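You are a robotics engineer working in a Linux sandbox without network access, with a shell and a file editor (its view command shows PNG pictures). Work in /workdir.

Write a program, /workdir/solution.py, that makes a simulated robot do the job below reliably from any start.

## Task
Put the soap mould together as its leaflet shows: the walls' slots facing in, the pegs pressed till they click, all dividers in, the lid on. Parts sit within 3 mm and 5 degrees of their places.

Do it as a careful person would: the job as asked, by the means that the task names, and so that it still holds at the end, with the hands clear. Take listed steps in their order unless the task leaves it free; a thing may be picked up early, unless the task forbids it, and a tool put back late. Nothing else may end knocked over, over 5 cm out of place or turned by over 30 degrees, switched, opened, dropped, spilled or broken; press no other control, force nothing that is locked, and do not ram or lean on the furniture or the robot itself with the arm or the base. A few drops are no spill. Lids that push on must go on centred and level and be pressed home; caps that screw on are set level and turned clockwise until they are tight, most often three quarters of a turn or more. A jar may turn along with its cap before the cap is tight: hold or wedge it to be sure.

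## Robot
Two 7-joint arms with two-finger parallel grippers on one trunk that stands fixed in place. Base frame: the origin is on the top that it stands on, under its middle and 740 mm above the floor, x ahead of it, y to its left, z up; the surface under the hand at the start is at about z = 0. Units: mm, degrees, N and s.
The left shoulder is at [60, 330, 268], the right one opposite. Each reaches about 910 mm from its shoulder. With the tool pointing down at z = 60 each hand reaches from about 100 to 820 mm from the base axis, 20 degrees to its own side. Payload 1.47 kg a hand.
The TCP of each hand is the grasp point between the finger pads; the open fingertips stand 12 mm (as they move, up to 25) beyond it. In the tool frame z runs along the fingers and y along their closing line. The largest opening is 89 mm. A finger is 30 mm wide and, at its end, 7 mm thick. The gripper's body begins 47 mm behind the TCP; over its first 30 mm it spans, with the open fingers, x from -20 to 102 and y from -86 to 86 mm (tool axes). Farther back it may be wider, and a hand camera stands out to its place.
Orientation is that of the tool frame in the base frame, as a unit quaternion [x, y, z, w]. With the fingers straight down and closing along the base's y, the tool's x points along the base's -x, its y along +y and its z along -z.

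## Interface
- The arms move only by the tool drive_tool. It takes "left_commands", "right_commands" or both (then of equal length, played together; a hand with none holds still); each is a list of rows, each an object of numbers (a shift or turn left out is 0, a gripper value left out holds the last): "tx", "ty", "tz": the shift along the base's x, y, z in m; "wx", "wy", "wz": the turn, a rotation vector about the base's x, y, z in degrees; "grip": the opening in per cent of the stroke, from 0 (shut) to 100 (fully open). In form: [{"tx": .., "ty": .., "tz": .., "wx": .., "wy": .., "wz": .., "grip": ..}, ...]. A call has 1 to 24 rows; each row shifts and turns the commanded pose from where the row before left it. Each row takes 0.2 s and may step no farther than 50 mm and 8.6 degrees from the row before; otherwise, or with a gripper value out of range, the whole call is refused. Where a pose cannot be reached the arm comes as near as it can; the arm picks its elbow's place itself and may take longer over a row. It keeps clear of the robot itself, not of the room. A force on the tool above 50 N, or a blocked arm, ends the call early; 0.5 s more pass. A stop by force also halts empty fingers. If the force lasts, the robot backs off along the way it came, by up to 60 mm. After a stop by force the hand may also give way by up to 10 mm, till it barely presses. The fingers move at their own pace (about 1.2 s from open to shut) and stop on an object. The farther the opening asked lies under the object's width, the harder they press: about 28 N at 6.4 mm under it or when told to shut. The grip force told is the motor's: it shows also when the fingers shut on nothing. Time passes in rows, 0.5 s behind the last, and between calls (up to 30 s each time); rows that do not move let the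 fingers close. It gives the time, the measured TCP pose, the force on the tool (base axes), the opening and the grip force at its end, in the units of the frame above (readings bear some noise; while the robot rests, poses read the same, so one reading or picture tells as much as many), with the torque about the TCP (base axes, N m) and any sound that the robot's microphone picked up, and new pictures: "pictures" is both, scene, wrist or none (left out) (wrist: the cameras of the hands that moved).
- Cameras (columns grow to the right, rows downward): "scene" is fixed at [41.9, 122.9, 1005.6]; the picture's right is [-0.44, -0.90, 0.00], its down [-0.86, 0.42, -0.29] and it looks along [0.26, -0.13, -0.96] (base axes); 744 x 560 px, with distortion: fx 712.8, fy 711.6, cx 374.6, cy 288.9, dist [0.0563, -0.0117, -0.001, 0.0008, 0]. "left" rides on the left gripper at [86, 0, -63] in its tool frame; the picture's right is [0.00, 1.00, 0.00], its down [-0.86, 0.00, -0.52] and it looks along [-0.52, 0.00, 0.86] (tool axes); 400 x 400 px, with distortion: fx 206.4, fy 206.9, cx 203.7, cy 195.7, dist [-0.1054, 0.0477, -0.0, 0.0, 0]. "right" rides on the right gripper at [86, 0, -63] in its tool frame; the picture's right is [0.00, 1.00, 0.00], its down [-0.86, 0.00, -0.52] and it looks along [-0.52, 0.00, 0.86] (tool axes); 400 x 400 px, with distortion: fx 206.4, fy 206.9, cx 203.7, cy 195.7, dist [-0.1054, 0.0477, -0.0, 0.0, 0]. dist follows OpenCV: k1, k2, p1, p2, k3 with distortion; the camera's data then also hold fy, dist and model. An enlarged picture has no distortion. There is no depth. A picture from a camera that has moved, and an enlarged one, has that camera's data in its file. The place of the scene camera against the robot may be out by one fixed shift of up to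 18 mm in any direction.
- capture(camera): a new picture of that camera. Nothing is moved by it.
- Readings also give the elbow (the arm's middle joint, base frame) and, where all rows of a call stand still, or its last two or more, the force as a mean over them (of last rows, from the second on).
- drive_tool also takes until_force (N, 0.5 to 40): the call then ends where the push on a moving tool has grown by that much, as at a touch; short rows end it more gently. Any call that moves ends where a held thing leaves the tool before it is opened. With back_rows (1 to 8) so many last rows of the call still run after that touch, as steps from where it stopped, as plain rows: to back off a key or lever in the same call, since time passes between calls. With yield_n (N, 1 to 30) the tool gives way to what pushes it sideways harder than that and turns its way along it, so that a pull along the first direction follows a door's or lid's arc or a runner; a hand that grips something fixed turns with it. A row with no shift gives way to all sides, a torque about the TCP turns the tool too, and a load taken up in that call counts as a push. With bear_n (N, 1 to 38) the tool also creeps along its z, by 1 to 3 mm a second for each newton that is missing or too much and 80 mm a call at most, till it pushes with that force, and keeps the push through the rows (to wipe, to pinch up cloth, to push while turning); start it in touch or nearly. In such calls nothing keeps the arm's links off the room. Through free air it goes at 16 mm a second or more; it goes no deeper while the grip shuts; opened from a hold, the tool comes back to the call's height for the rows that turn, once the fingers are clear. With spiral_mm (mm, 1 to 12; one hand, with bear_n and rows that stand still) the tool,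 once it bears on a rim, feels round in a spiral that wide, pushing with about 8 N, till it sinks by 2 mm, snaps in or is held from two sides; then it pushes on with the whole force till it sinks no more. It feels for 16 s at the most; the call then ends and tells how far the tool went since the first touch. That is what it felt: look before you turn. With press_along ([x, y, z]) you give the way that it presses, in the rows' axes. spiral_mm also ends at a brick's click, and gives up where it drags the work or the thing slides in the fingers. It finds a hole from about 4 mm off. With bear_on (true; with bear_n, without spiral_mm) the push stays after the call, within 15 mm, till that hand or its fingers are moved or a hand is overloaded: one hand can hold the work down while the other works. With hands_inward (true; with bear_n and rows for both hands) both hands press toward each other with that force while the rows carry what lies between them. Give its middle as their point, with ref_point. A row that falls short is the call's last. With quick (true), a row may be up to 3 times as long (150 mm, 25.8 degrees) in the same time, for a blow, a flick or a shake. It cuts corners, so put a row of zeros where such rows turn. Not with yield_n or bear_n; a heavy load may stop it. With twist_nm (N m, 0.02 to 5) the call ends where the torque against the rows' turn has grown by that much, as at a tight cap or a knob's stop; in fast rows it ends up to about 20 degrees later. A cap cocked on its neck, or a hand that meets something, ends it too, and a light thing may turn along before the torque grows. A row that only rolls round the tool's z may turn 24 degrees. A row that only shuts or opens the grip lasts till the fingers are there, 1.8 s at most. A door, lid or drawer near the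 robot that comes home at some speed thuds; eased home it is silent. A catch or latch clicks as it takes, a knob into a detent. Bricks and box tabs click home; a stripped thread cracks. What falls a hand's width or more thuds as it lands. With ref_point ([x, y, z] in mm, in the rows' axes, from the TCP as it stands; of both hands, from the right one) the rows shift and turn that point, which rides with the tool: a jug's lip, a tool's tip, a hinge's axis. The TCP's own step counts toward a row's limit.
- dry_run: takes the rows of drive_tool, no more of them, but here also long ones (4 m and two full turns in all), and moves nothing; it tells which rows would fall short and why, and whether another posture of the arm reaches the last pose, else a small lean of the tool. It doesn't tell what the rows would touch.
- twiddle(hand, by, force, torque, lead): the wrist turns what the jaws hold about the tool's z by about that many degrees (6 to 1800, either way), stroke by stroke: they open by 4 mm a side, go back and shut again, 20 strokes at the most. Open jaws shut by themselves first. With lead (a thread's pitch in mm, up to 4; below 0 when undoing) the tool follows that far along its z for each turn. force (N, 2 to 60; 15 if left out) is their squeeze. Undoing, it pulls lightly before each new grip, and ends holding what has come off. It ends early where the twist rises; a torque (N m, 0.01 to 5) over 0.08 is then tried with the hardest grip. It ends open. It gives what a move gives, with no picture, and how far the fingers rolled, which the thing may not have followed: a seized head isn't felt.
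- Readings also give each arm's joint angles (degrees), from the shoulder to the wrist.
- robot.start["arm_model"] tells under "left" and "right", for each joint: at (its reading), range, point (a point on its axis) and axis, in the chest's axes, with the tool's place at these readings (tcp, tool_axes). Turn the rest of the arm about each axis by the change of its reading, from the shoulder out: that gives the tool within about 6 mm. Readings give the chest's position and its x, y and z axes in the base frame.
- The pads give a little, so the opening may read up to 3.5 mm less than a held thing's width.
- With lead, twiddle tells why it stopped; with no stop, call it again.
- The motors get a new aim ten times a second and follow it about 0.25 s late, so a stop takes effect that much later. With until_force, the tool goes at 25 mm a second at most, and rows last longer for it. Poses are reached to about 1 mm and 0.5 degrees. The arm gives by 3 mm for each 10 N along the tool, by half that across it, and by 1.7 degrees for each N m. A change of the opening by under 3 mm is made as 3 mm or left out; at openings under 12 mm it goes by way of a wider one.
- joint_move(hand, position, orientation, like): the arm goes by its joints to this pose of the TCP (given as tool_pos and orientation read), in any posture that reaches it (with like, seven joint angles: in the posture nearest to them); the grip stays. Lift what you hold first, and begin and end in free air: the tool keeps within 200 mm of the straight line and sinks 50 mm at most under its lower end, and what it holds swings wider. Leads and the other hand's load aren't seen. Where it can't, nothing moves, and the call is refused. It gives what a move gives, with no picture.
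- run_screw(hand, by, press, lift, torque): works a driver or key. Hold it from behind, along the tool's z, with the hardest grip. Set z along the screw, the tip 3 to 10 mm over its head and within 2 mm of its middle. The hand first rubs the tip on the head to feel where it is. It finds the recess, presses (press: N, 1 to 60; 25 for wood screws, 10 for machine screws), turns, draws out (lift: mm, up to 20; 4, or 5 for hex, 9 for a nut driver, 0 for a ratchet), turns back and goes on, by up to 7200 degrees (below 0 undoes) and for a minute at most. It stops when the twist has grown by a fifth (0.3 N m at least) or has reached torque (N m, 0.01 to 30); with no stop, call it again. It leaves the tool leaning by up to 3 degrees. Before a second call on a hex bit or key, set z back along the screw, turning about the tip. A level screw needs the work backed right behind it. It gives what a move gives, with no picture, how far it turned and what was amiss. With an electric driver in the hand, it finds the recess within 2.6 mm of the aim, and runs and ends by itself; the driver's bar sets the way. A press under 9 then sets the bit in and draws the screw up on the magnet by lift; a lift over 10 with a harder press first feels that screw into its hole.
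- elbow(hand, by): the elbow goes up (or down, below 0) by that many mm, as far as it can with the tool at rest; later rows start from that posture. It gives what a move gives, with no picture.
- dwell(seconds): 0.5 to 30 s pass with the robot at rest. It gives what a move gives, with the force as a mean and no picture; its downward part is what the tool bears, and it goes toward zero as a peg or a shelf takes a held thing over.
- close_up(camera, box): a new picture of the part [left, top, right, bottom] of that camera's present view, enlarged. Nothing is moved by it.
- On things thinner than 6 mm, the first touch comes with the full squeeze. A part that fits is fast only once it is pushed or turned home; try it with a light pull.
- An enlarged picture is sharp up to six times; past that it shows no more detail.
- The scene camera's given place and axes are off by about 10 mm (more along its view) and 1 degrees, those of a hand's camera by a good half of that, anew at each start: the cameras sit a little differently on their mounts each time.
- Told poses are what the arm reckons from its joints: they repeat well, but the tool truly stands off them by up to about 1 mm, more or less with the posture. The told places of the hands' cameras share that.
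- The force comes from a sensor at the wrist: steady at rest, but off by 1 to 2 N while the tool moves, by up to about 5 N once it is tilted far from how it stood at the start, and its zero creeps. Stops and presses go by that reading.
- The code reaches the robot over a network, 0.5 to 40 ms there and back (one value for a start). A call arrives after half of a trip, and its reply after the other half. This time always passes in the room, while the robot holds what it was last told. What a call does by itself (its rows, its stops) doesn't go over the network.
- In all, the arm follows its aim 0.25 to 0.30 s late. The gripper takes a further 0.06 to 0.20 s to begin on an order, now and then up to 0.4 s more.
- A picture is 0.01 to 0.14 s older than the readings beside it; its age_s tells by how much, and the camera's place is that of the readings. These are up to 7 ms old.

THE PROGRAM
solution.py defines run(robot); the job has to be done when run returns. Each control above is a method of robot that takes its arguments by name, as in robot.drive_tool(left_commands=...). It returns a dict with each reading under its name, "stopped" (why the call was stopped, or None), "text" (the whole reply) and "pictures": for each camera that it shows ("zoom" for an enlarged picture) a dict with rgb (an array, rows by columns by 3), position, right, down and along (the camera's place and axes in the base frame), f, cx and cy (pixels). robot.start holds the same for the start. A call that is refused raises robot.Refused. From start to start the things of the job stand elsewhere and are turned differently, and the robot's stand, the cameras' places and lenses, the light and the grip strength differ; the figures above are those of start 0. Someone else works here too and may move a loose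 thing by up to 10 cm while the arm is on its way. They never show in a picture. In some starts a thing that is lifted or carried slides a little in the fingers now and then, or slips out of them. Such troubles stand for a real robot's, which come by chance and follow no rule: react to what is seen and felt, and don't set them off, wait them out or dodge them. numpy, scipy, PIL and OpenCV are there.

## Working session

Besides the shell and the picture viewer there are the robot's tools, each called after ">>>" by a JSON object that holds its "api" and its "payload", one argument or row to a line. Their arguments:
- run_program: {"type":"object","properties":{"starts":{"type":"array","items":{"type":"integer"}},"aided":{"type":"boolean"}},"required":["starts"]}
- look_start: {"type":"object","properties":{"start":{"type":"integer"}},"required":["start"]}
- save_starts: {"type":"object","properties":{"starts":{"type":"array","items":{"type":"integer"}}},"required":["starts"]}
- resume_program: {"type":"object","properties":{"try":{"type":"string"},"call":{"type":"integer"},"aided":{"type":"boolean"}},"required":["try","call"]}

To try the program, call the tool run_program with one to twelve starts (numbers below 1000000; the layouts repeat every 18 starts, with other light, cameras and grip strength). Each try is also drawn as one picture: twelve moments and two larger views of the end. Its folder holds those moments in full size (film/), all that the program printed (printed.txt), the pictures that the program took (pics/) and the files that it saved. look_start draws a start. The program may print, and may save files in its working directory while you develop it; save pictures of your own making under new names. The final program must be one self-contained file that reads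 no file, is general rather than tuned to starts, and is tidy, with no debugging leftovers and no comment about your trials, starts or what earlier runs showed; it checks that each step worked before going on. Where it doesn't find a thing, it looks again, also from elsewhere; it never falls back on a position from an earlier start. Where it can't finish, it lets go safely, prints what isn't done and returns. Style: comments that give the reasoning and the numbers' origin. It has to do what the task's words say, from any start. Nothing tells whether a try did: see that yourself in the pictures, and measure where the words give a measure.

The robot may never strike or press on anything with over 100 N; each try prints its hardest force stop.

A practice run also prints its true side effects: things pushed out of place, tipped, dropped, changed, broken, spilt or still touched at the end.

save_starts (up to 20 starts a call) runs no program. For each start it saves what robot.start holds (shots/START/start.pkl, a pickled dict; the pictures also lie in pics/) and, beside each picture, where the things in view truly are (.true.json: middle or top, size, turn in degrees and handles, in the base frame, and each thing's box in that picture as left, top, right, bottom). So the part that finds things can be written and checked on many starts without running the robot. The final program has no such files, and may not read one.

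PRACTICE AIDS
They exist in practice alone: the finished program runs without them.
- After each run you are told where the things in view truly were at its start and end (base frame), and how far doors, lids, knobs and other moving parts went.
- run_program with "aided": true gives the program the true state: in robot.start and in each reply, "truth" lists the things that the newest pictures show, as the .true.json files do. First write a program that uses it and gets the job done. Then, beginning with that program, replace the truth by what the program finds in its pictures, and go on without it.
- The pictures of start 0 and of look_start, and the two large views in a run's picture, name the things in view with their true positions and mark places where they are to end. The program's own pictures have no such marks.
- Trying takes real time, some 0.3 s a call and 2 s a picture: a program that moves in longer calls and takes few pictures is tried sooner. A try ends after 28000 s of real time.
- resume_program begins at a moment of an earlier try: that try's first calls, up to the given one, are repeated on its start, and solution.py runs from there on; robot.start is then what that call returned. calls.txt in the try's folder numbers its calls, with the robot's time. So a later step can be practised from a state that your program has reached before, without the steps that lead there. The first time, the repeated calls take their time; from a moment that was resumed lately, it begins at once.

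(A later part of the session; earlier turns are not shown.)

View /workdir/dev/m0.png

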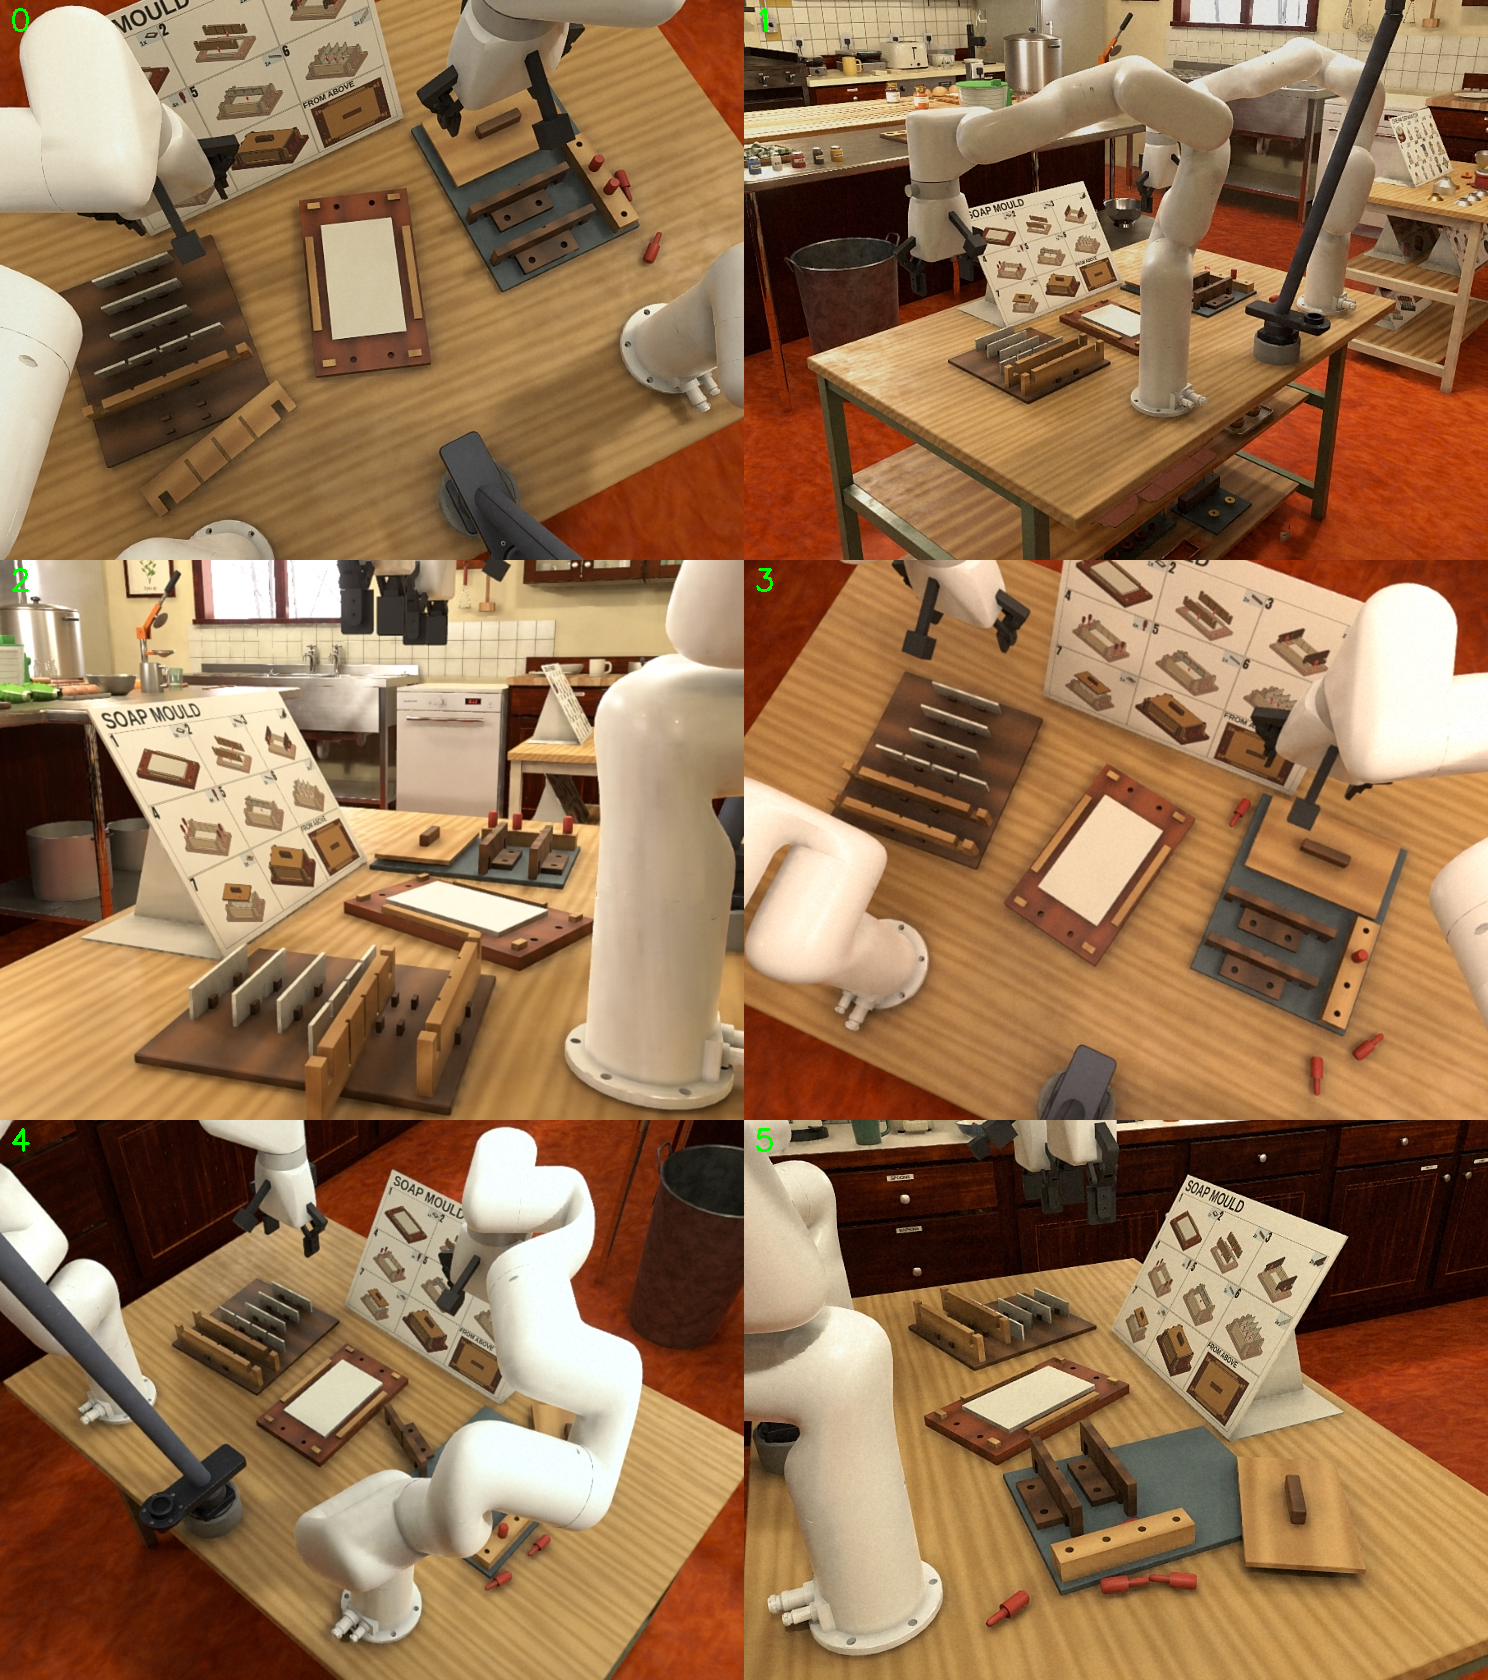

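View /workdir/dev/m1.png

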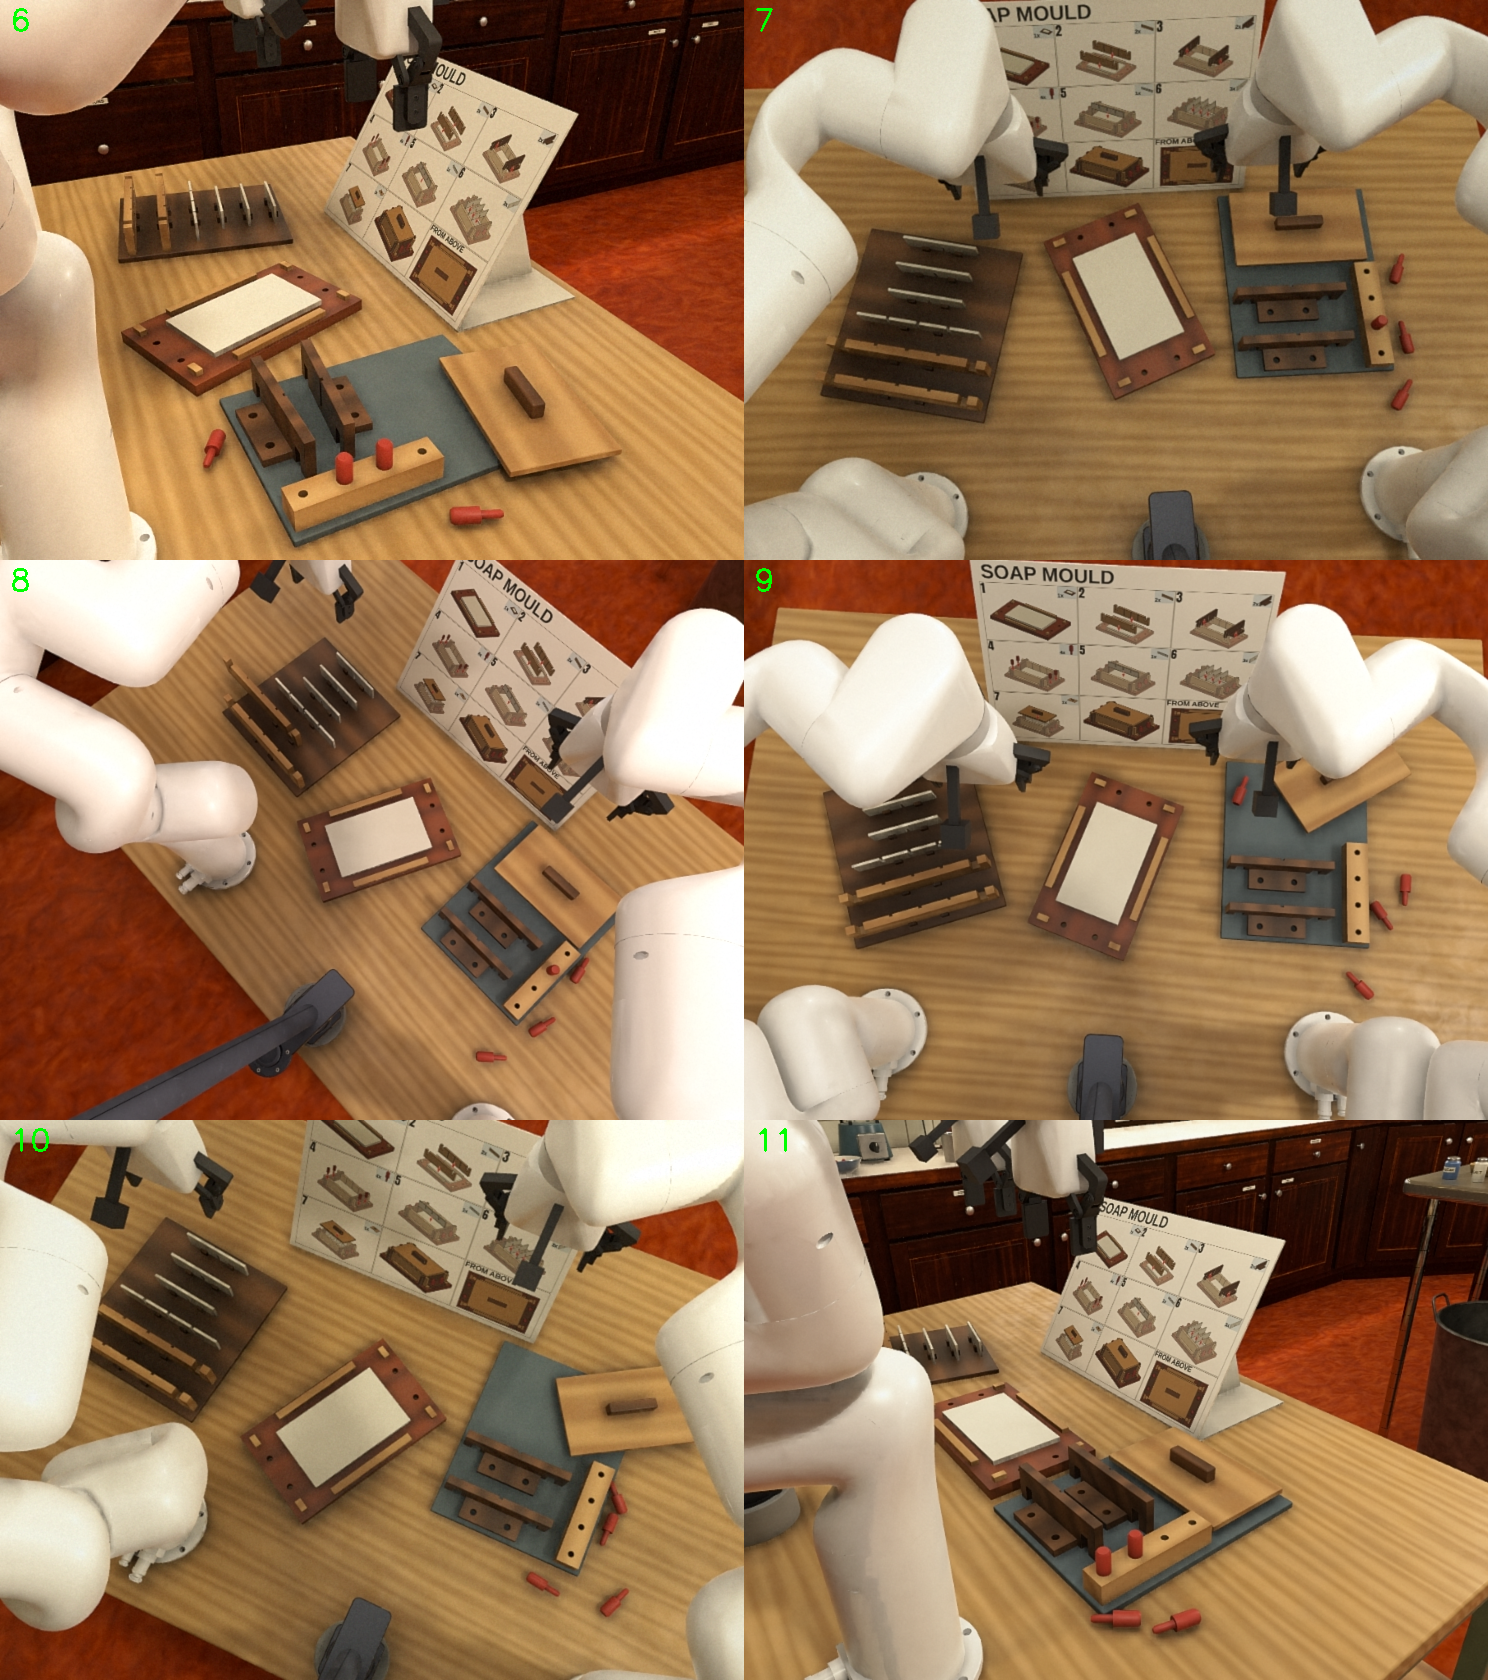

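View /workdir/dev/m2.png

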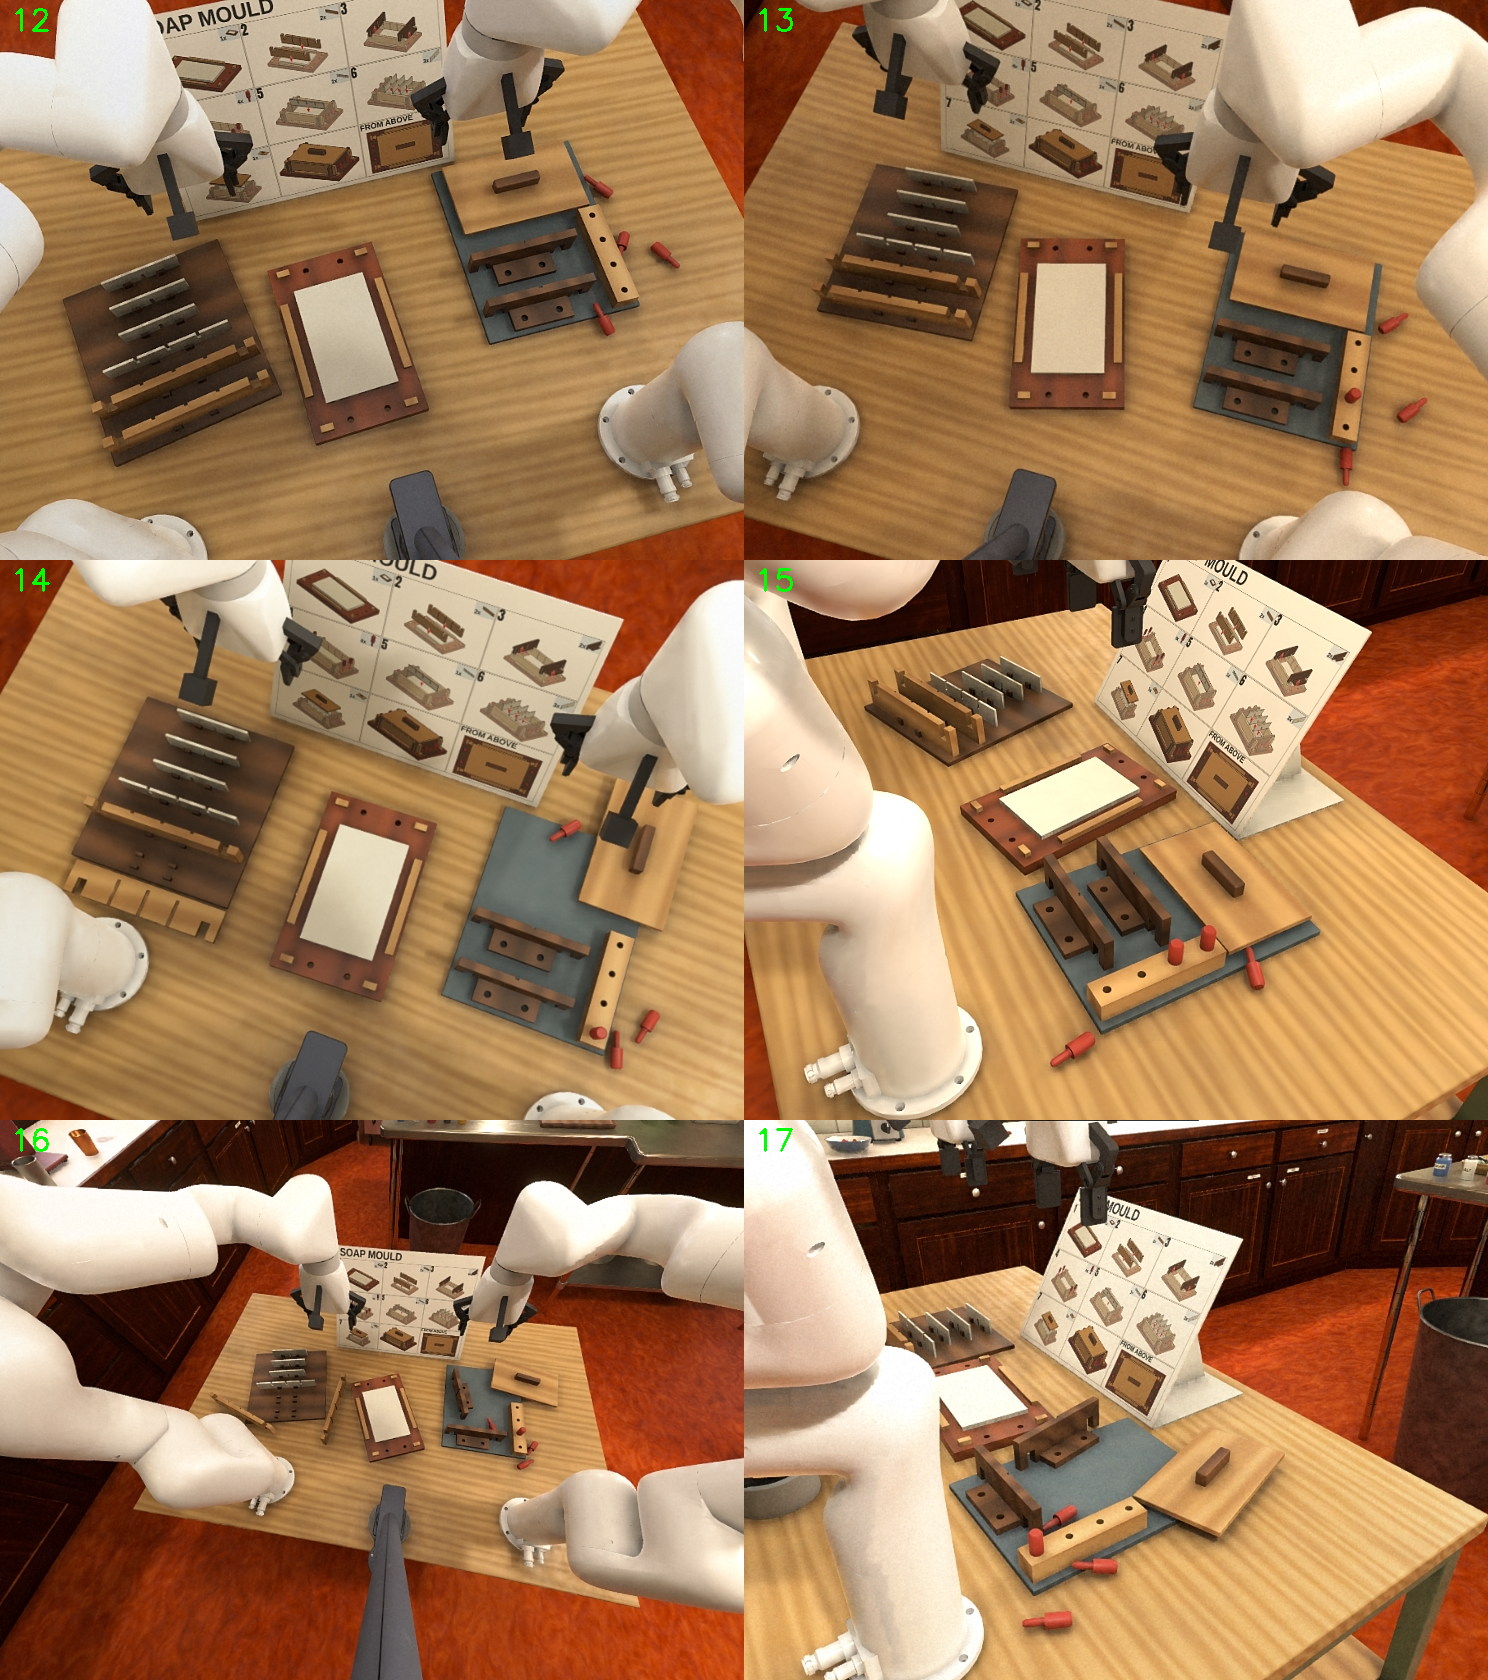

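```bash
cd /workdir; cat > solution.py <<'E'
import numpy as np, pickle, time
def run(robot):
    print([m for m in dir(robot) if not m.startswith('_')])
    out=[]
    for box in ([230,0,545,190],[235,20,345,80],[335,25,440,85],[435,28,540,90],[238,76,340,135],[335,80,435,140],[430,85,535,145],[240,128,340,185],[420,135,525,190]):
        t=time.time()
        r=robot.close_up(camera='scene',box=box)
        print(time.time()-t,r['text'],{k:{a:(b if a!='rgb' else b.shape) for a,b in v.items()} for k,v in r['pictures'].items()})
    print(robot.start.get('truth'))
    print(r.keys())
E
```

```text
(no output)
```

>>> {"api": "run_program", "payload": {
  "starts": [9],
  "aided": true
}}

```text
start 9: the program ran to its end; ended at 0 s after 9 calls; force stops 0; side effects: none; picture: runs/002_start9/film.png
truly, at the start (base frame, mm): soap mould base middle [332.0, 11.0, 12.0], turned 161.0 degrees; pale side wall middle [238.0, 283.0, 32.0], turned -71.0 degrees; pale side wall middle [286.0, 300.0, 32.0], turned -71.0 degrees; long divider middle [331.0, 316.0, 25.0], turned -71.0 degrees; short divider middle [370.0, 330.0, 25.0], turned -71.0 degrees; short divider middle [410.0, 344.0, 25.0], turned -71.0 degrees; short divider middle [450.0, 358.0, 25.0], turned -71.0 degrees; dark end wall middle [251.0, -253.0, 32.0], turned -91.0 degrees; dark end wall middle [323.0, -254.0, 32.0], turned -91.0 degrees; mould lid middle [499.0, -352.0, 26.0], turned 123.0 degrees; red locking peg middle [165.0, -379.0, 8.0], turned 45.0 degrees; red locking peg middle [272.0, -417.0, 8.0], turned -56.0 degrees; red locking peg middle [314.0, -454.0, 8.0], turned -95.0 degrees; red locking peg middle [462.0, -197.0, 17.0], turned -78.0 degrees; mould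 parts board middle [367.0, -285.0, 18.0], turned -91.0 degrees; soap mould leaflet middle [630.0, 0.0, 133.0], turned -90.0 degrees
truly, at the end (base frame, mm): soap mould base middle [332.0, 11.0, 12.0], turned 161.0 degrees; pale side wall middle [238.0, 283.0, 32.0], turned -71.0 degrees; pale side wall middle [286.0, 300.0, 32.0], turned -71.0 degrees; long divider middle [331.0, 316.0, 25.0], turned -71.0 degrees; short divider middle [370.0, 330.0, 25.0], turned -71.0 degrees; short divider middle [410.0, 344.0, 25.0], turned -71.0 degrees; short divider middle [450.0, 358.0, 25.0], turned -71.0 degrees; dark end wall middle [251.0, -253.0, 32.0], turned -91.0 degrees; dark end wall middle [323.0, -254.0, 32.0], turned -91.0 degrees; mould lid middle [499.0, -352.0, 26.0], turned 123.0 degrees; red locking peg middle [165.0, -379.0, 8.0], turned 45.0 degrees; red locking peg middle [272.0, -417.0, 8.0], turned -56.0 degrees; red locking peg middle [314.0, -454.0, 8.0], turned -95.0 degrees; red locking peg middle [462.0, -197.0, 17.0], turned -78.0 degrees; mould parts board middle [367.0, -285.0, 18.0], turned -91.0 degrees; soap mould leaflet middle [630.0, 0.0, 133.0], turned -90.0 degrees
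, -0.2262]), 'along': array([ 0.2255,  0.0171, -0.9741]), 'f': 5046.9, 'cx': -322.0, 'cy': 1179.7, 'age_s': 0.1, 'rgb': (564, 744, 3)}}
[{'name': 'soap mould base', 'centre': [332.0, 11.0, 12.0], 'size': [264.0, 160.0, 24.0], 'yaw': 161.0, 'tilt': 0, 'foot_top_z': [0.0, 24.0]}, {'name': 'pale side wall', 'centre': [238.0, 283.0, 32.0], 'size': [224.0, 12.0, 46.0], 'yaw': -71.0, 'tilt': 0, 'foot_top_z': [9.0, 55.0]}, {'name': 'pale side wall', 'centre': [286.0, 300.0, 32.0], 'size': [224.0, 12.0, 46.0], 'yaw': -71.0, 'tilt': 0, 'foot_top_z': [9.0, 55.0]}, {'name': 'long divider', 'centre': [331.0, 316.0, 25.0], 'size': [177.0, 4.0, 31.0], 'yaw': -71.0, 'tilt': 0, 'foot_top_z': [9.0, 40.0]}, {'name': 'short divider', 'centre': [370.0, 330.0, 25.0], 'size': [109.0, 4.0, 31.0], 'yaw': -71.0, 'tilt': 0, 'foot_top_z': [9.0, 40.0]}, {'name': 'short divider', 'centre': [410.0, 344.0, 25.0], 'size': [109.0, 4.0, 31.0], 'yaw': -71.0, 'tilt': 0, 'foot_top_z': [9.0, 40.0]}, {'name': 'short divider', 'centre': [450.0, 358.0, 25.0], 'size': [109.0, 4.0, 31.0], 'yaw': -71.0, 'tilt': 0, 'foot_top_z': [9.0, 40.0]}, {'name': 'dark end wall', 'centre': [251.0, -253.0, 32.0], 'size': [156.0, 43.0, 46.0], 'yaw': -91.0, 'tilt': 0, 'foot_top_z': [9.0, 55.0]}, {'name': 'dark end wall', 'centre': [323.0, -254.0, 32.0], 'size': [156.0, 43.0, 46.0], 'yaw': -91.0, 'tilt': 0, 'foot_top_z': [9.0, 55.0]}, {'name': 'mould lid', 'centre': [499.0, -352.0, 26.0], 'size': [196.0, 120.0, 34.0], 'yaw': 123.0, 'tilt': 0, 'foot_top_z': [9.0, 43.0]}, {'name': 'red locking peg', 'centre': [165.0, -379.0, 8.0], 'size': [16.0, 16.0, 49.0], 'yaw': 45.0, 'tilt': 90, 'foot_top_z': [0.0, 16.0]}, {'name': 'red locking peg', 'centre': [272.0, -417.0, 8.0], 'size': [16.0, 16.0, 49.0], 'yaw': -56.0, 'tilt': 90, 'foot_top_z':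 [-3.0, 19.0]}, {'name': 'red locking peg', 'centre': [314.0, -454.0, 8.0], 'size': [16.0, 16.0, 49.0], 'yaw': -95.0, 'tilt': 90, 'foot_top_z': [-2.0, 18.0]}, {'name': 'red locking peg', 'centre': [462.0, -197.0, 17.0], 'size': [16.0, 16.0, 49.0], 'yaw': -78.0, 'tilt': 90, 'foot_top_z': [9.0, 25.0]}, {'name': 'mould parts board', 'centre': [367.0, -285.0, 18.0], 'size': [226.0, 290.0, 35.0], 'yaw': -91.0, 'tilt': 0, 'foot_top_z': [0.0, 35.0]}, {'name': 'soap mould leaflet', 'centre': [630.0, 0.0, 133.0], 'size': [420.0, 193.0, 265.0], 'yaw': -90.0, 'tilt': 0, 'foot_top_z': [0.0, 265.0]}]
dict_keys(['stopped', 'text', '7.12 times; it has an f, cx and cy of its own', 'truth', 'pictures'])
```

```bash
cd /workdir; ls -R runs; head -c 2500 runs/002_start9/printed.txt; cat runs/002_start9/calls.txt; python3 -c "
import cv2,glob,numpy as np
f=sorted(glob.glob('runs/002_start9/pics/*zoom*.png'))
ims=[cv2.resize(cv2.imread(x),(744,440)) for x in f[1:9]]
cv2.imwrite('dev/a.png',np.vstack([np.hstack(ims[i:i+2]) for i in (0,2,4,6)]))
"
```

```text
runs:
002_start9

runs/002_start9:
calls.txt
film
film.png
pics
printed.txt
solution.py

runs/002_start9/film:
00_0s.png
01_0s.png
02_0s.png
03_0s.png
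04_0s.png
05_0s.png
06_0s.png
07_0s.png
08_0s.png
09_0s.png
10_0s.png
11_0s.png

runs/002_start9/pics:
000_left.json
000_left.png
000_right.json
000_right.png
000_scene.json
000_scene.png
001_zoom.json
001_zoom.png
002_zoom.json
002_zoom.png
003_zoom.json
003_zoom.png
004_zoom.json
004_zoom.png
005_zoom.json
005_zoom.png
006_zoom.json
006_zoom.png
007_zoom.json
007_zoom.png
008_zoom.json
008_zoom.png
009_zoom.json
009_zoom.png
['Refused', 'start']
0.642174482345581 2.37 times; it has an f, cx and cy of its own {'zoom': {'position': array([  96.5,  -15.6, 1099.2]), 'right': array([ 0.0755, -0.9971,  0.    ]), 'down': array([-0.9713, -0.0735, -0.2262]), 'along': array([ 0.2255,  0.0171, -0.9741]), 'f': 1681.4, 'cx': 341.8, 'cy': 683.7, 'age_s': 0.109, 'rgb': (564, 744, 3)}}
0.46652936935424805 6.81 times; it has an f, cx and cy of its own {'zoom': {'position': array([  96.5,  -15.6, 1099.2]), 'right': array([ 0.0755, -0.9971,  0.    ]), 'down': array([-0.9713, -0.0735, -0.2262]), 'along': array([ 0.2255,  0.0171, -0.9741]), 'f': 4827.4, 'cx': 944.1, 'cy': 1897.8, 'age_s': 0.092, 'rgb': (564, 744, 3)}}
0.42067670822143555 7.12 times; it has an f, cx and cy of its own {'zoom': {'position': array([  96.5,  -15.6, 1099.2]), 'right': array([ 0.0755, -0.9971,  0.    ]), 'down': array([-0.9713, -0.0735, -0.2262]), 'along': array([ 0.2255,  0.0171, -0.9741]), 'f': 5050.8, 'cx': 281.1, 'cy': 1938.5, 'age_s': 0.076, 'rgb': (564, 744, 3)}}
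0.4534120559692383 7.14 times; it has an f, cx and cy of its own {'zoom': {'position': array([  96.5,  -15.6, 1099.2]), 'right': array([ 0.0755, -0.9971,  0.    ]), 'down': array([-0.9713, -0.0735, -0.2262]), 'along': array([ 0.2255,  0.0171, -0.9741]), 'f': 5062.7, 'cx': -427.1, 'cy': 1911.9, 'age_s': 0.116, 'rgb': (564, 744, 3)}}
0.47130513191223145 7.33 times; it has an f, cx and cy of its own {'zoom': {'position': array([  96.5,  -15.6, 1099.2]), 'right': array([ 0.0755, -0.9971,  0.    ]), 'down': array([-0.9713, -0.0735, -0.2262]), 'along': array([ 0.2255,  0.0171, -0.9741]), 'f': 5197.5, 'cx': 996.7, 'cy': 1621.2, 'age_s': 0.099, 'rgb': (564, 744, 3)}}
0.4711482524871826 7.46 times; it has an f, cx and cy of its own {'zoom': {'position': array([  96.5,  -15.6, 1099.2]), 'right': array([ 0.0755, -0.9971,  0.    ]), 'down': array([-0.9713, -0.0735, -0.2262]), 'along': array([ 0.2255,  0.0171, -0.9741]), 'f': 5291.5, 'cx': 294.5, 'cy': 1613.0, 'age_s': 0.083, 'rgb': (564, 744, 3)}}
0.48699045181274414 7.13 times; it has an f, cx and cy of its own {'zoom': {'position': array([  96.5,  -15.6, 1099.2]), 'right': array([ 0.0755, -0.9971,  0.    ]), 'down': array([-0.9713, -0.0735, -0.2262]), 'along': array([ 0.2255,  0.0171, -0.9741]), 'f': 5054.7, 'cx': -392.5, 'cy': 1516.7, 'age_s': 0.066, 'rgb': (564, 744, 3)}}
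0.4987342357635498 7.46 times; it has an f, cx and cy of its own {'zoom': {'position': array([  96.5,  -15.6, 1099.2]), 'right': array([ 0.0755,1 0.0 s close_up
2 0.1 s close_up
3 0.1 s close_up
4 0.2 s close_up
5 0.2 s close_up
6 0.3 s close_up
7 0.3 s close_up
8 0.4 s close_up
9 0.4 s close_up
```

View /workdir/dev/a.png

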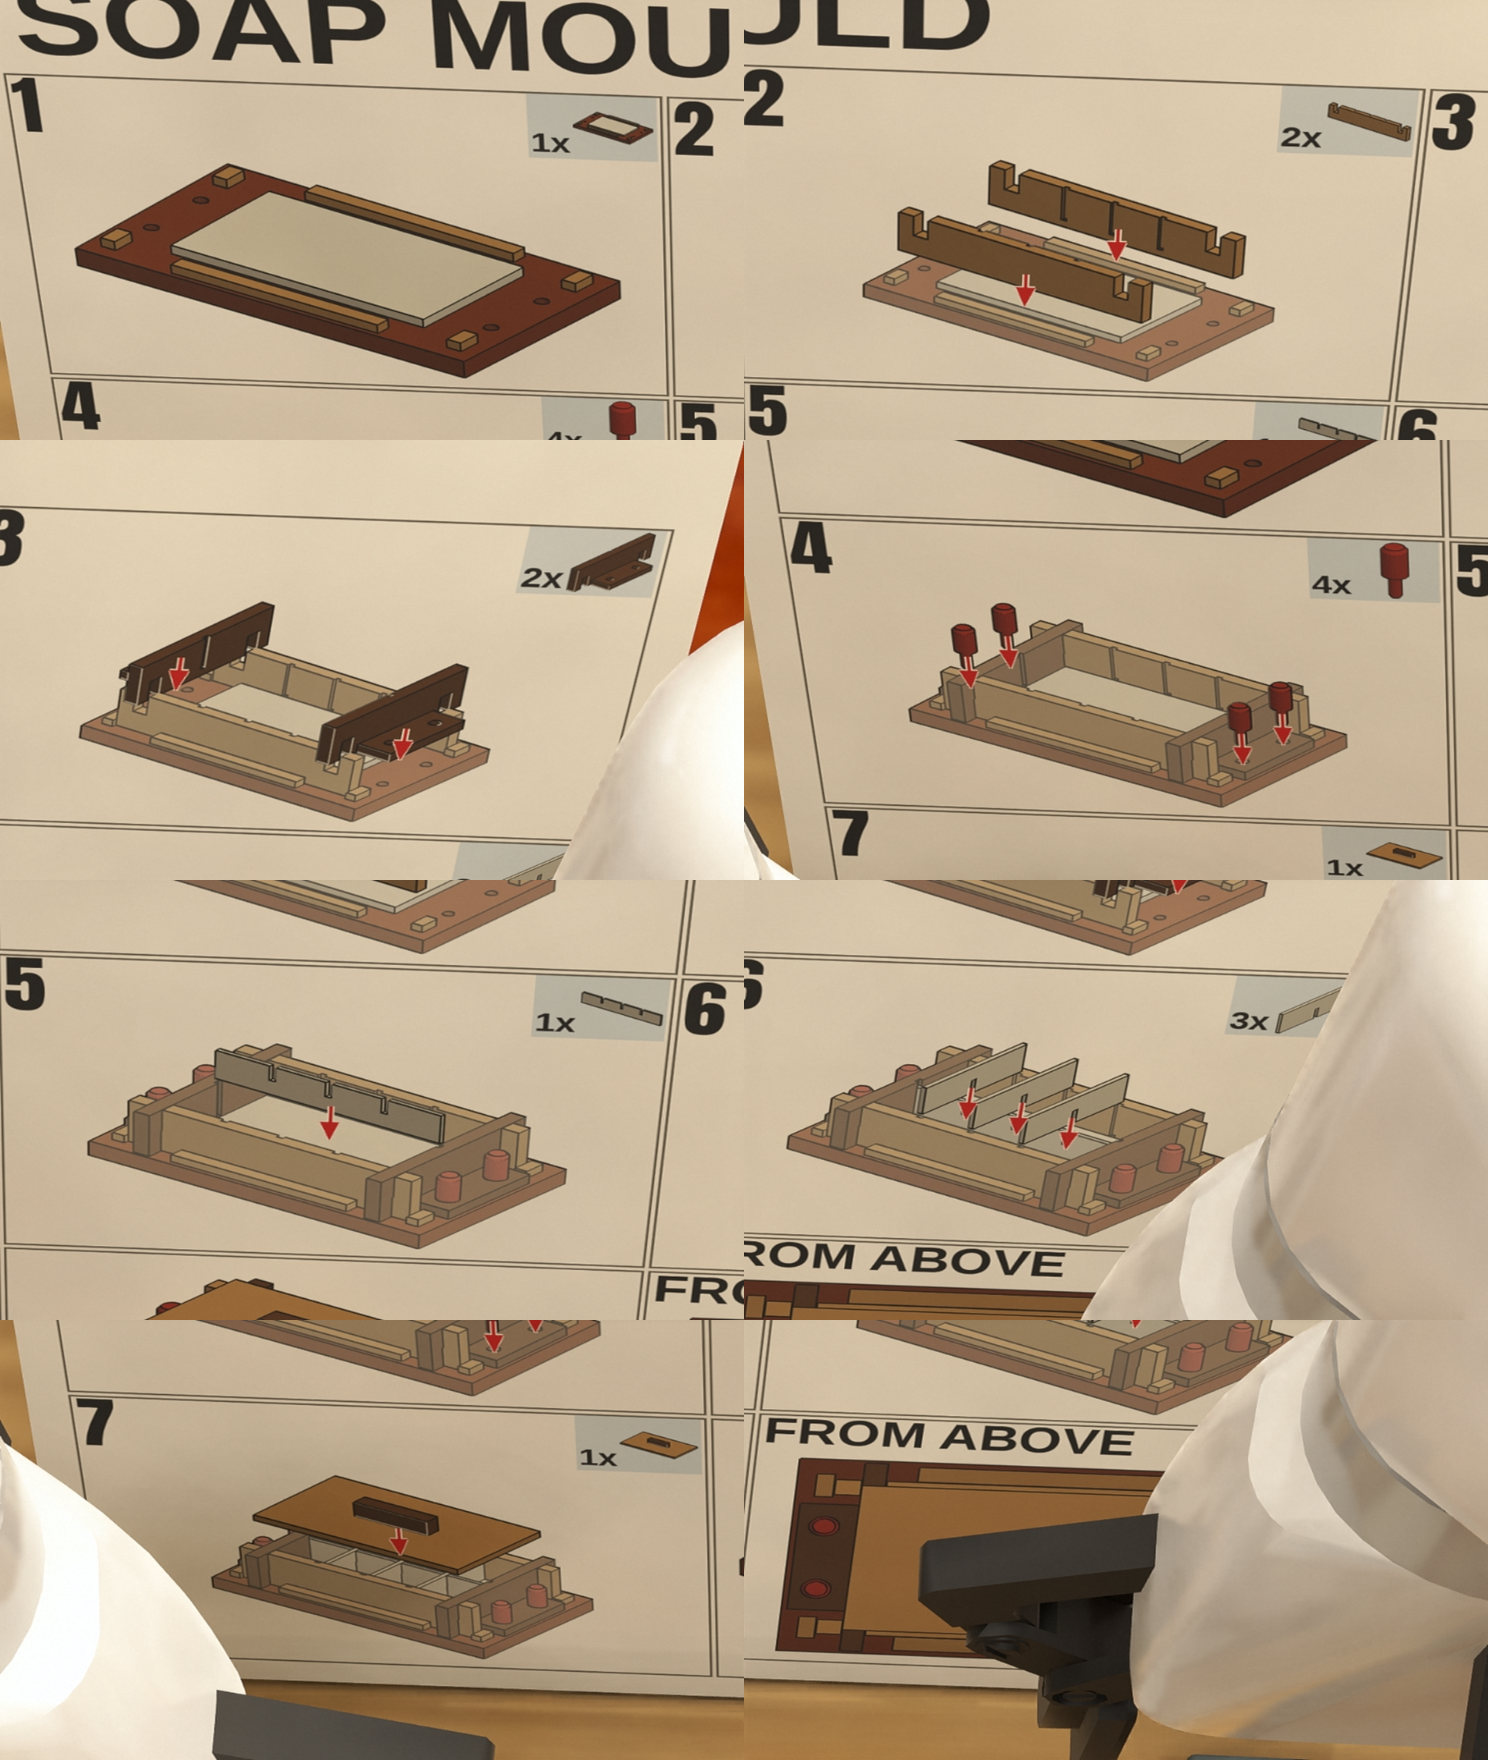

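```bash
cd /workdir
cat > dev/xlib.py <<'E'
import numpy as np, pickle, time, os
from scipy.spatial.transform import Rotation as Rot
def down(yaw,tilt=0):
    R0=np.array([[1,0,0],[0,-1,0],[0,0,-1.]])
    return Rot.from_euler('z',yaw,degrees=True).as_matrix()@R0@Rot.from_euler('y',tilt,degrees=True).as_matrix()
class X:
    def __init__(s,robot):
        s.r=robot; s.last=dict(robot.start); s.shots=[]
    def call(s,name,**k):
        t=time.time()
        r=getattr(s.r,name)(**k)
        s.last.update({a:b for a,b in r.items() if a!='pictures'})
        s.dt=time.time()-t
        return r
    def pose(s,h):
        return np.array(s.last[h+'_tool_pos']),Rot.from_quat(s.last[h+'_orientation']).as_matrix()
    def move(s,h,p=None,R=None,grip=None,step=40,**k):
        p0,R0=s.pose(h)
        d=(np.array(p)-p0) if p is not None else np.zeros(3)
        w=Rot.from_matrix(R@R0.T).as_rotvec(degrees=True) if R is not None else np.zeros(3)
        n=int(max(1,np.ceil(np.linalg.norm(d)/step),np.ceil(np.linalg.norm(w)/8)))
        row=dict(zip(['tx','ty','tz','wx','wy','wz'],[float(v) for v in np.r_[d/1000/n,w/n]]))
        if grip is not None: row['grip']=grip
        while n>0:
            r=s.call('drive_tool',**{h+'_commands':[row]*min(n,24)},**k); n-=24
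            if r['stopped']: print('STOP',r['stopped']); break
        return r
    def jm(s,h,p,R,like=None):
        k={} if like is None else {'like':like}
        return s.call('joint_move',hand=h,position=[float(v) for v in p],orientation=[float(v) for v in Rot.from_matrix(R).as_quat()],**k)
    def show(s,h):
        l=s.last; print(h,round(s.dt,2),l['time'],l[h+'_tool_pos'],l[h+'_orientation'],l[h+'_joint angles'],l[h+'_opening'],l[h+'_ft_force'],l[h+'_gripper_force'])
    def cap(s,h,tag=''):
        pic=s.call('capture',camera=h)['pictures'][h]; s.keep(h,pic,tag); return pic
    def keep(s,h,pic,tag):
        s.shots.append(dict(pic=pic,hand=h,tag=tag,state={k:v for k,v in s.last.items() if k not in('pictures','arm_model','text')}))
    def zoom(s,h,box,tag=''):
        pic=s.call('close_up',camera=h,box=[int(v) for v in box])['pictures']['zoom']; s.keep(h,pic,tag); return pic
    def zoom_at(s,h,pic,P,rad,tag=''):
        d=np.array(P)-pic['position']; z=d@pic['along']
        u=pic['cx']+pic['f']*(d@pic['right'])/z; v=pic['cy']+pic['f']*(d@pic['down'])/z; r=pic['f']*rad/z
        H,W=pic['rgb'].shape[:2]
        return s.zoom(h,[max(0,u-r),max(0,v-r),min(W,u+r),min(H,v+r)],tag)
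    def save(s): pickle.dump(s.shots,open('shots.pkl','wb'))
E
cat dev/xlib.py > solution.py; cat >> solution.py <<'E'
def run(robot):
    print(os.getcwd(),os.listdir('.'),os.path.exists('/workdir/dev'),os.cpu_count())
    x=X(robot)
    r=x.move('left',[350,330,250]); print(r['text']); print(r.keys())
    def look(h,P,yaw,tilt,dist,rads,tag):
        R=down(yaw,tilt); a=R@np.array([-0.52,0,0.86]); 
        a=R@np.array([-np.sin(np.radians(15)),0,np.cos(np.radians(15))])
        p=np.array(P)-a*dist-R@np.array([86,0,-63])
        try: r=x.jm(h,p,R)
        except robot.Refused as e: print('refused',e); return
        x.show(h)
        pic=x.cap(h,tag)
        for Q,rad in rads: x.zoom_at(h,pic,Q,rad,tag)
    x.move('right',[300,-330,300])
    for yaw,tilt in ((-150,0),(-90,10),(0,10),(60,10)):
        P=[300,320,25]
        look('left',P,yaw,tilt,270,[(P,170),([257,320,32],120),([257,250,32],55),([305,321,25],55),([389,322,25],65),([159,311,6],120),([159,250,6],60)],'rack')
    for g in (100,60,30,15,0):
        r=x.move('left',grip=g); x.show('left'); x.cap('left','grip%d'%g)
    x.move('left',grip=100)
    for yaw,tilt in ((0,0),(-90,10),(-170,10)):
        P=[271,41,20]
        look('left',P,yaw,tilt,270,[(P,160),([371,90,20],55),([171,-10,20],55),([171,90,20],55),([371,-10,20],55)],'base')
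    x.move('left',[300,400,300])
    for yaw,tilt in ((170,20),(90,10),(0,20),(-90,10)):
        P=[290,-250,25]
        look('right',P,yaw,tilt,300,[(P,190),([208,-200,32],90),([280,-200,32],90),([464,-312,26],125),([215,-355,20],55),([260,-318,30],95)],'board')
    x.save()
E
```

```text
(no output)
```

>>> {"api": "run_program", "payload": {
  "starts": [14],
  "aided": true
}}

```text
start 14: the program ran to its end; ended at 37 s after 103 calls; force stops 0; side effects: none; picture: runs/003_start14/film.png
truly, at the start (base frame, mm): soap mould base middle [271.0, 41.0, 12.0], turned 2.0 degrees; pale side wall middle [159.0, 311.0, 6.0], turned -89.0 degrees; pale side wall middle [257.0, 320.0, 32.0], turned -89.0 degrees; long divider middle [305.0, 321.0, 25.0], turned -89.0 degrees; short divider middle [347.0, 321.0, 25.0], turned -89.0 degrees; short divider middle [389.0, 322.0, 25.0], turned -89.0 degrees; short divider middle [431.0, 323.0, 25.0], turned -89.0 degrees; dark end wall middle [208.0, -200.0, 32.0], turned -90.0 degrees; dark end wall middle [280.0, -200.0, 32.0], turned -90.0 degrees; mould lid middle [464.0, -312.0, 26.0], turned 179.0 degrees; red locking peg middle [200.0, -318.0, 38.0], turned -90.0 degrees; red locking peg middle [458.0, -207.0, 17.0], turned -92.0 degrees; red locking peg middle [236.0, -386.0, 8.0], turned 74.0 degrees; red locking peg middle [194.0, -356.0, 8.0], turned -76.0 degrees; mould parts board middle [325.0, -230.0, 18.0], turned -90.0 degrees; soap mould leaflet middle [580.0, 50.0, 133.0], turned -90.0 degrees
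truly, at the end (base frame, mm): soap mould base middle [271.0, 41.0, 12.0], turned 2.0 degrees; pale side wall middle [159.0, 311.0, 6.0], turned -89.0 degrees; pale side wall middle [257.0, 320.0, 32.0], turned -89.0 degrees; long divider middle [305.0, 321.0, 25.0], turned -89.0 degrees; short divider middle [347.0, 321.0, 25.0], turned -89.0 degrees; short divider middle [389.0, 322.0, 25.0], turned -89.0 degrees; short divider middle [431.0, 323.0, 25.0], turned -89.0 degrees; dark end wall middle [208.0, -200.0, 32.0], turned -90.0 degrees; dark end wall middle [280.0, -200.0, 32.0], turned -90.0 degrees; mould lid middle [464.0, -312.0, 26.0], turned 179.0 degrees; red locking peg middle [200.0, -318.0, 38.0], turned -90.0 degrees; red locking peg middle [458.0, -207.0, 17.0], turned -92.0 degrees; red locking peg middle [236.0, -386.0, 8.0], turned 74.0 degrees; red locking peg middle [194.0, -356.0, 8.0], turned -76.0 degrees; mould parts board middle [325.0, -230.0, 18.0], turned -90.0 degrees; divider rack middle [317.0, 321.0, 10.0], turned -89.0 degrees
elbow', 'right_tool_pos', 'right_orientation', 'right_ft_force', 'right_wrist_torque', 'right_opening', 'right_gripper_force', 'right_joint angles', 'right_elbow', "left joints allow a turn about the tool's z of", 'chest position', 'chest axes', 'truth', 'pictures'])
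left 0.97 4.9 [313.7, 328.1, 222.9] [-0.259, 0.966, 0.002, 0.002] [36.4, -52.1, -28.6, 153.7, -23.3, 75.9, -126.1] 88.8 [-0.1, -0.2, 0.3] 0.0
left 1.06 6.4 [300.1, 370.3, 217.4] [0.706, -0.703, 0.062, 0.063] [9.2, -49.1, -23.1, 155.5, -7.5, 72.5, -93.6] 88.8 [-0.1, -0.5, 0.9] 0.0
left 1.43 8.4 [250.2, 320.0, 216.7] [0.996, 0.001, 0.087, 0.0] [-44.4, -89.5, 29.2, 166.5, 35.8, 93.3, -36.8] 88.8 [-0.1, -0.1, -0.1] 0.0
left 1.68 10.6 [274.6, 276.5, 216.9] [0.863, 0.498, 0.078, -0.044] [-46.1, -89.3, 45.2, 157.4, 42.2, 96.1, 29.3] 88.8 [-0.2, 0.2, -0.4] 0.1
left 0.66 11.5 [274.5, 276.7, 216.9] [0.863, 0.497, 0.077, -0.043] [-46.1, -89.3, 45.1, 157.5, 42.2, 96.1, 29.2] 88.8 [-0.2, 0.1, -0.4] 0.0
left 1.02 12.8 [274.5, 276.7, 216.9] [0.863, 0.497, 0.077, -0.043] [-46.1, -89.3, 45.1, 157.5, 42.2, 96.1, 29.2] 52.8 [-0.2, 0.2, -0.3] 0.0
left 1.03 14.2 [274.5, 276.7, 216.8] [0.863, 0.497, 0.077, -0.043] [-46.0, -89.3, 45.2, 157.5, 42.2, 96.1, 29.2] 26.9 [-0.2, 0.2, -0.4] 0.1
left 0.92 15.3 [274.5, 276.7, 216.8] [0.863, 0.497, 0.077, -0.043] [-46.0, -89.3, 45.2, 157.5, 42.2, 96.1, 29.2] 12.8 [-0.2, 0.1, -0.4] 0.2
left 0.99 16.5 [274.5, 276.7, 216.7] [0.863, 0.497, 0.077, -0.043] [-46.0, -89.3, 45.2, 157.5, 42.2, 96.1, 29.2] 0.0 [-0.2, 0.1, -0.3] 22.8
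left 1.26 19.7 [254.3, 40.0, 218.1] [1.0, 0.001, 0.0, 0.0] [-30.7, -70.9, 60.3, 135.5, 55.5, 95.4, 7.1] 88.8 [-0.1, 0.1, -0.3] 0.0
left 1.91 21.8 [271.0, 91.4, 211.7] [-0.703, 0.706, -0.061, -0.063] [30.9, -36.0, 11.9, 152.7, 17.6, 57.3, -58.0] 88.8 [-0.1, -0.3, 0.3] 0.0
left 1.69 24.1 [321.0, 50.0, 212.1] [-0.087, 0.992, -0.008, -0.089] [52.2, -11.0, -9.2, 130.4, 7.0, 66.6, -129.8] 88.8 [-0.1, 0.0, 0.4] 0.0
right 2.25 29.7 [373.9, -265.5, 235.8] [0.087, 0.981, 0.018, -0.172] [64.7, -22.5, -51.1, 127.9, -7.7, 84.6, -149.4] 88.8 [-0.1, -0.3, 0.2] 0.0
right 1.85 31.9 [289.7, -298.1, 247.1] [0.704, 0.704, 0.062, -0.062] [10.4, -52.5, -9.4, 154.6, 2.7, 76.8, -86.0] 88.8 [0.0, 0.2, 0.2] 0.2
right 2.64 35.1 [203.8, -250.3, 235.1] [0.985, 0.0, 0.175, 0.0] [32.9, -94.8, 10.3, 171.9, -0.6, 86.1, 33.5] 88.8 [-0.2, 0.2, -0.3] 0.1
right 1.69 37.2 [289.7, -202.3, 246.3] [0.704, -0.704, 0.063, 0.063] [-18.5, -53.7, 41.1, 145.2, 22.1, 82.8, 95.2] 88.8 [-0.3, -0.3, 0.0] 0.1
```

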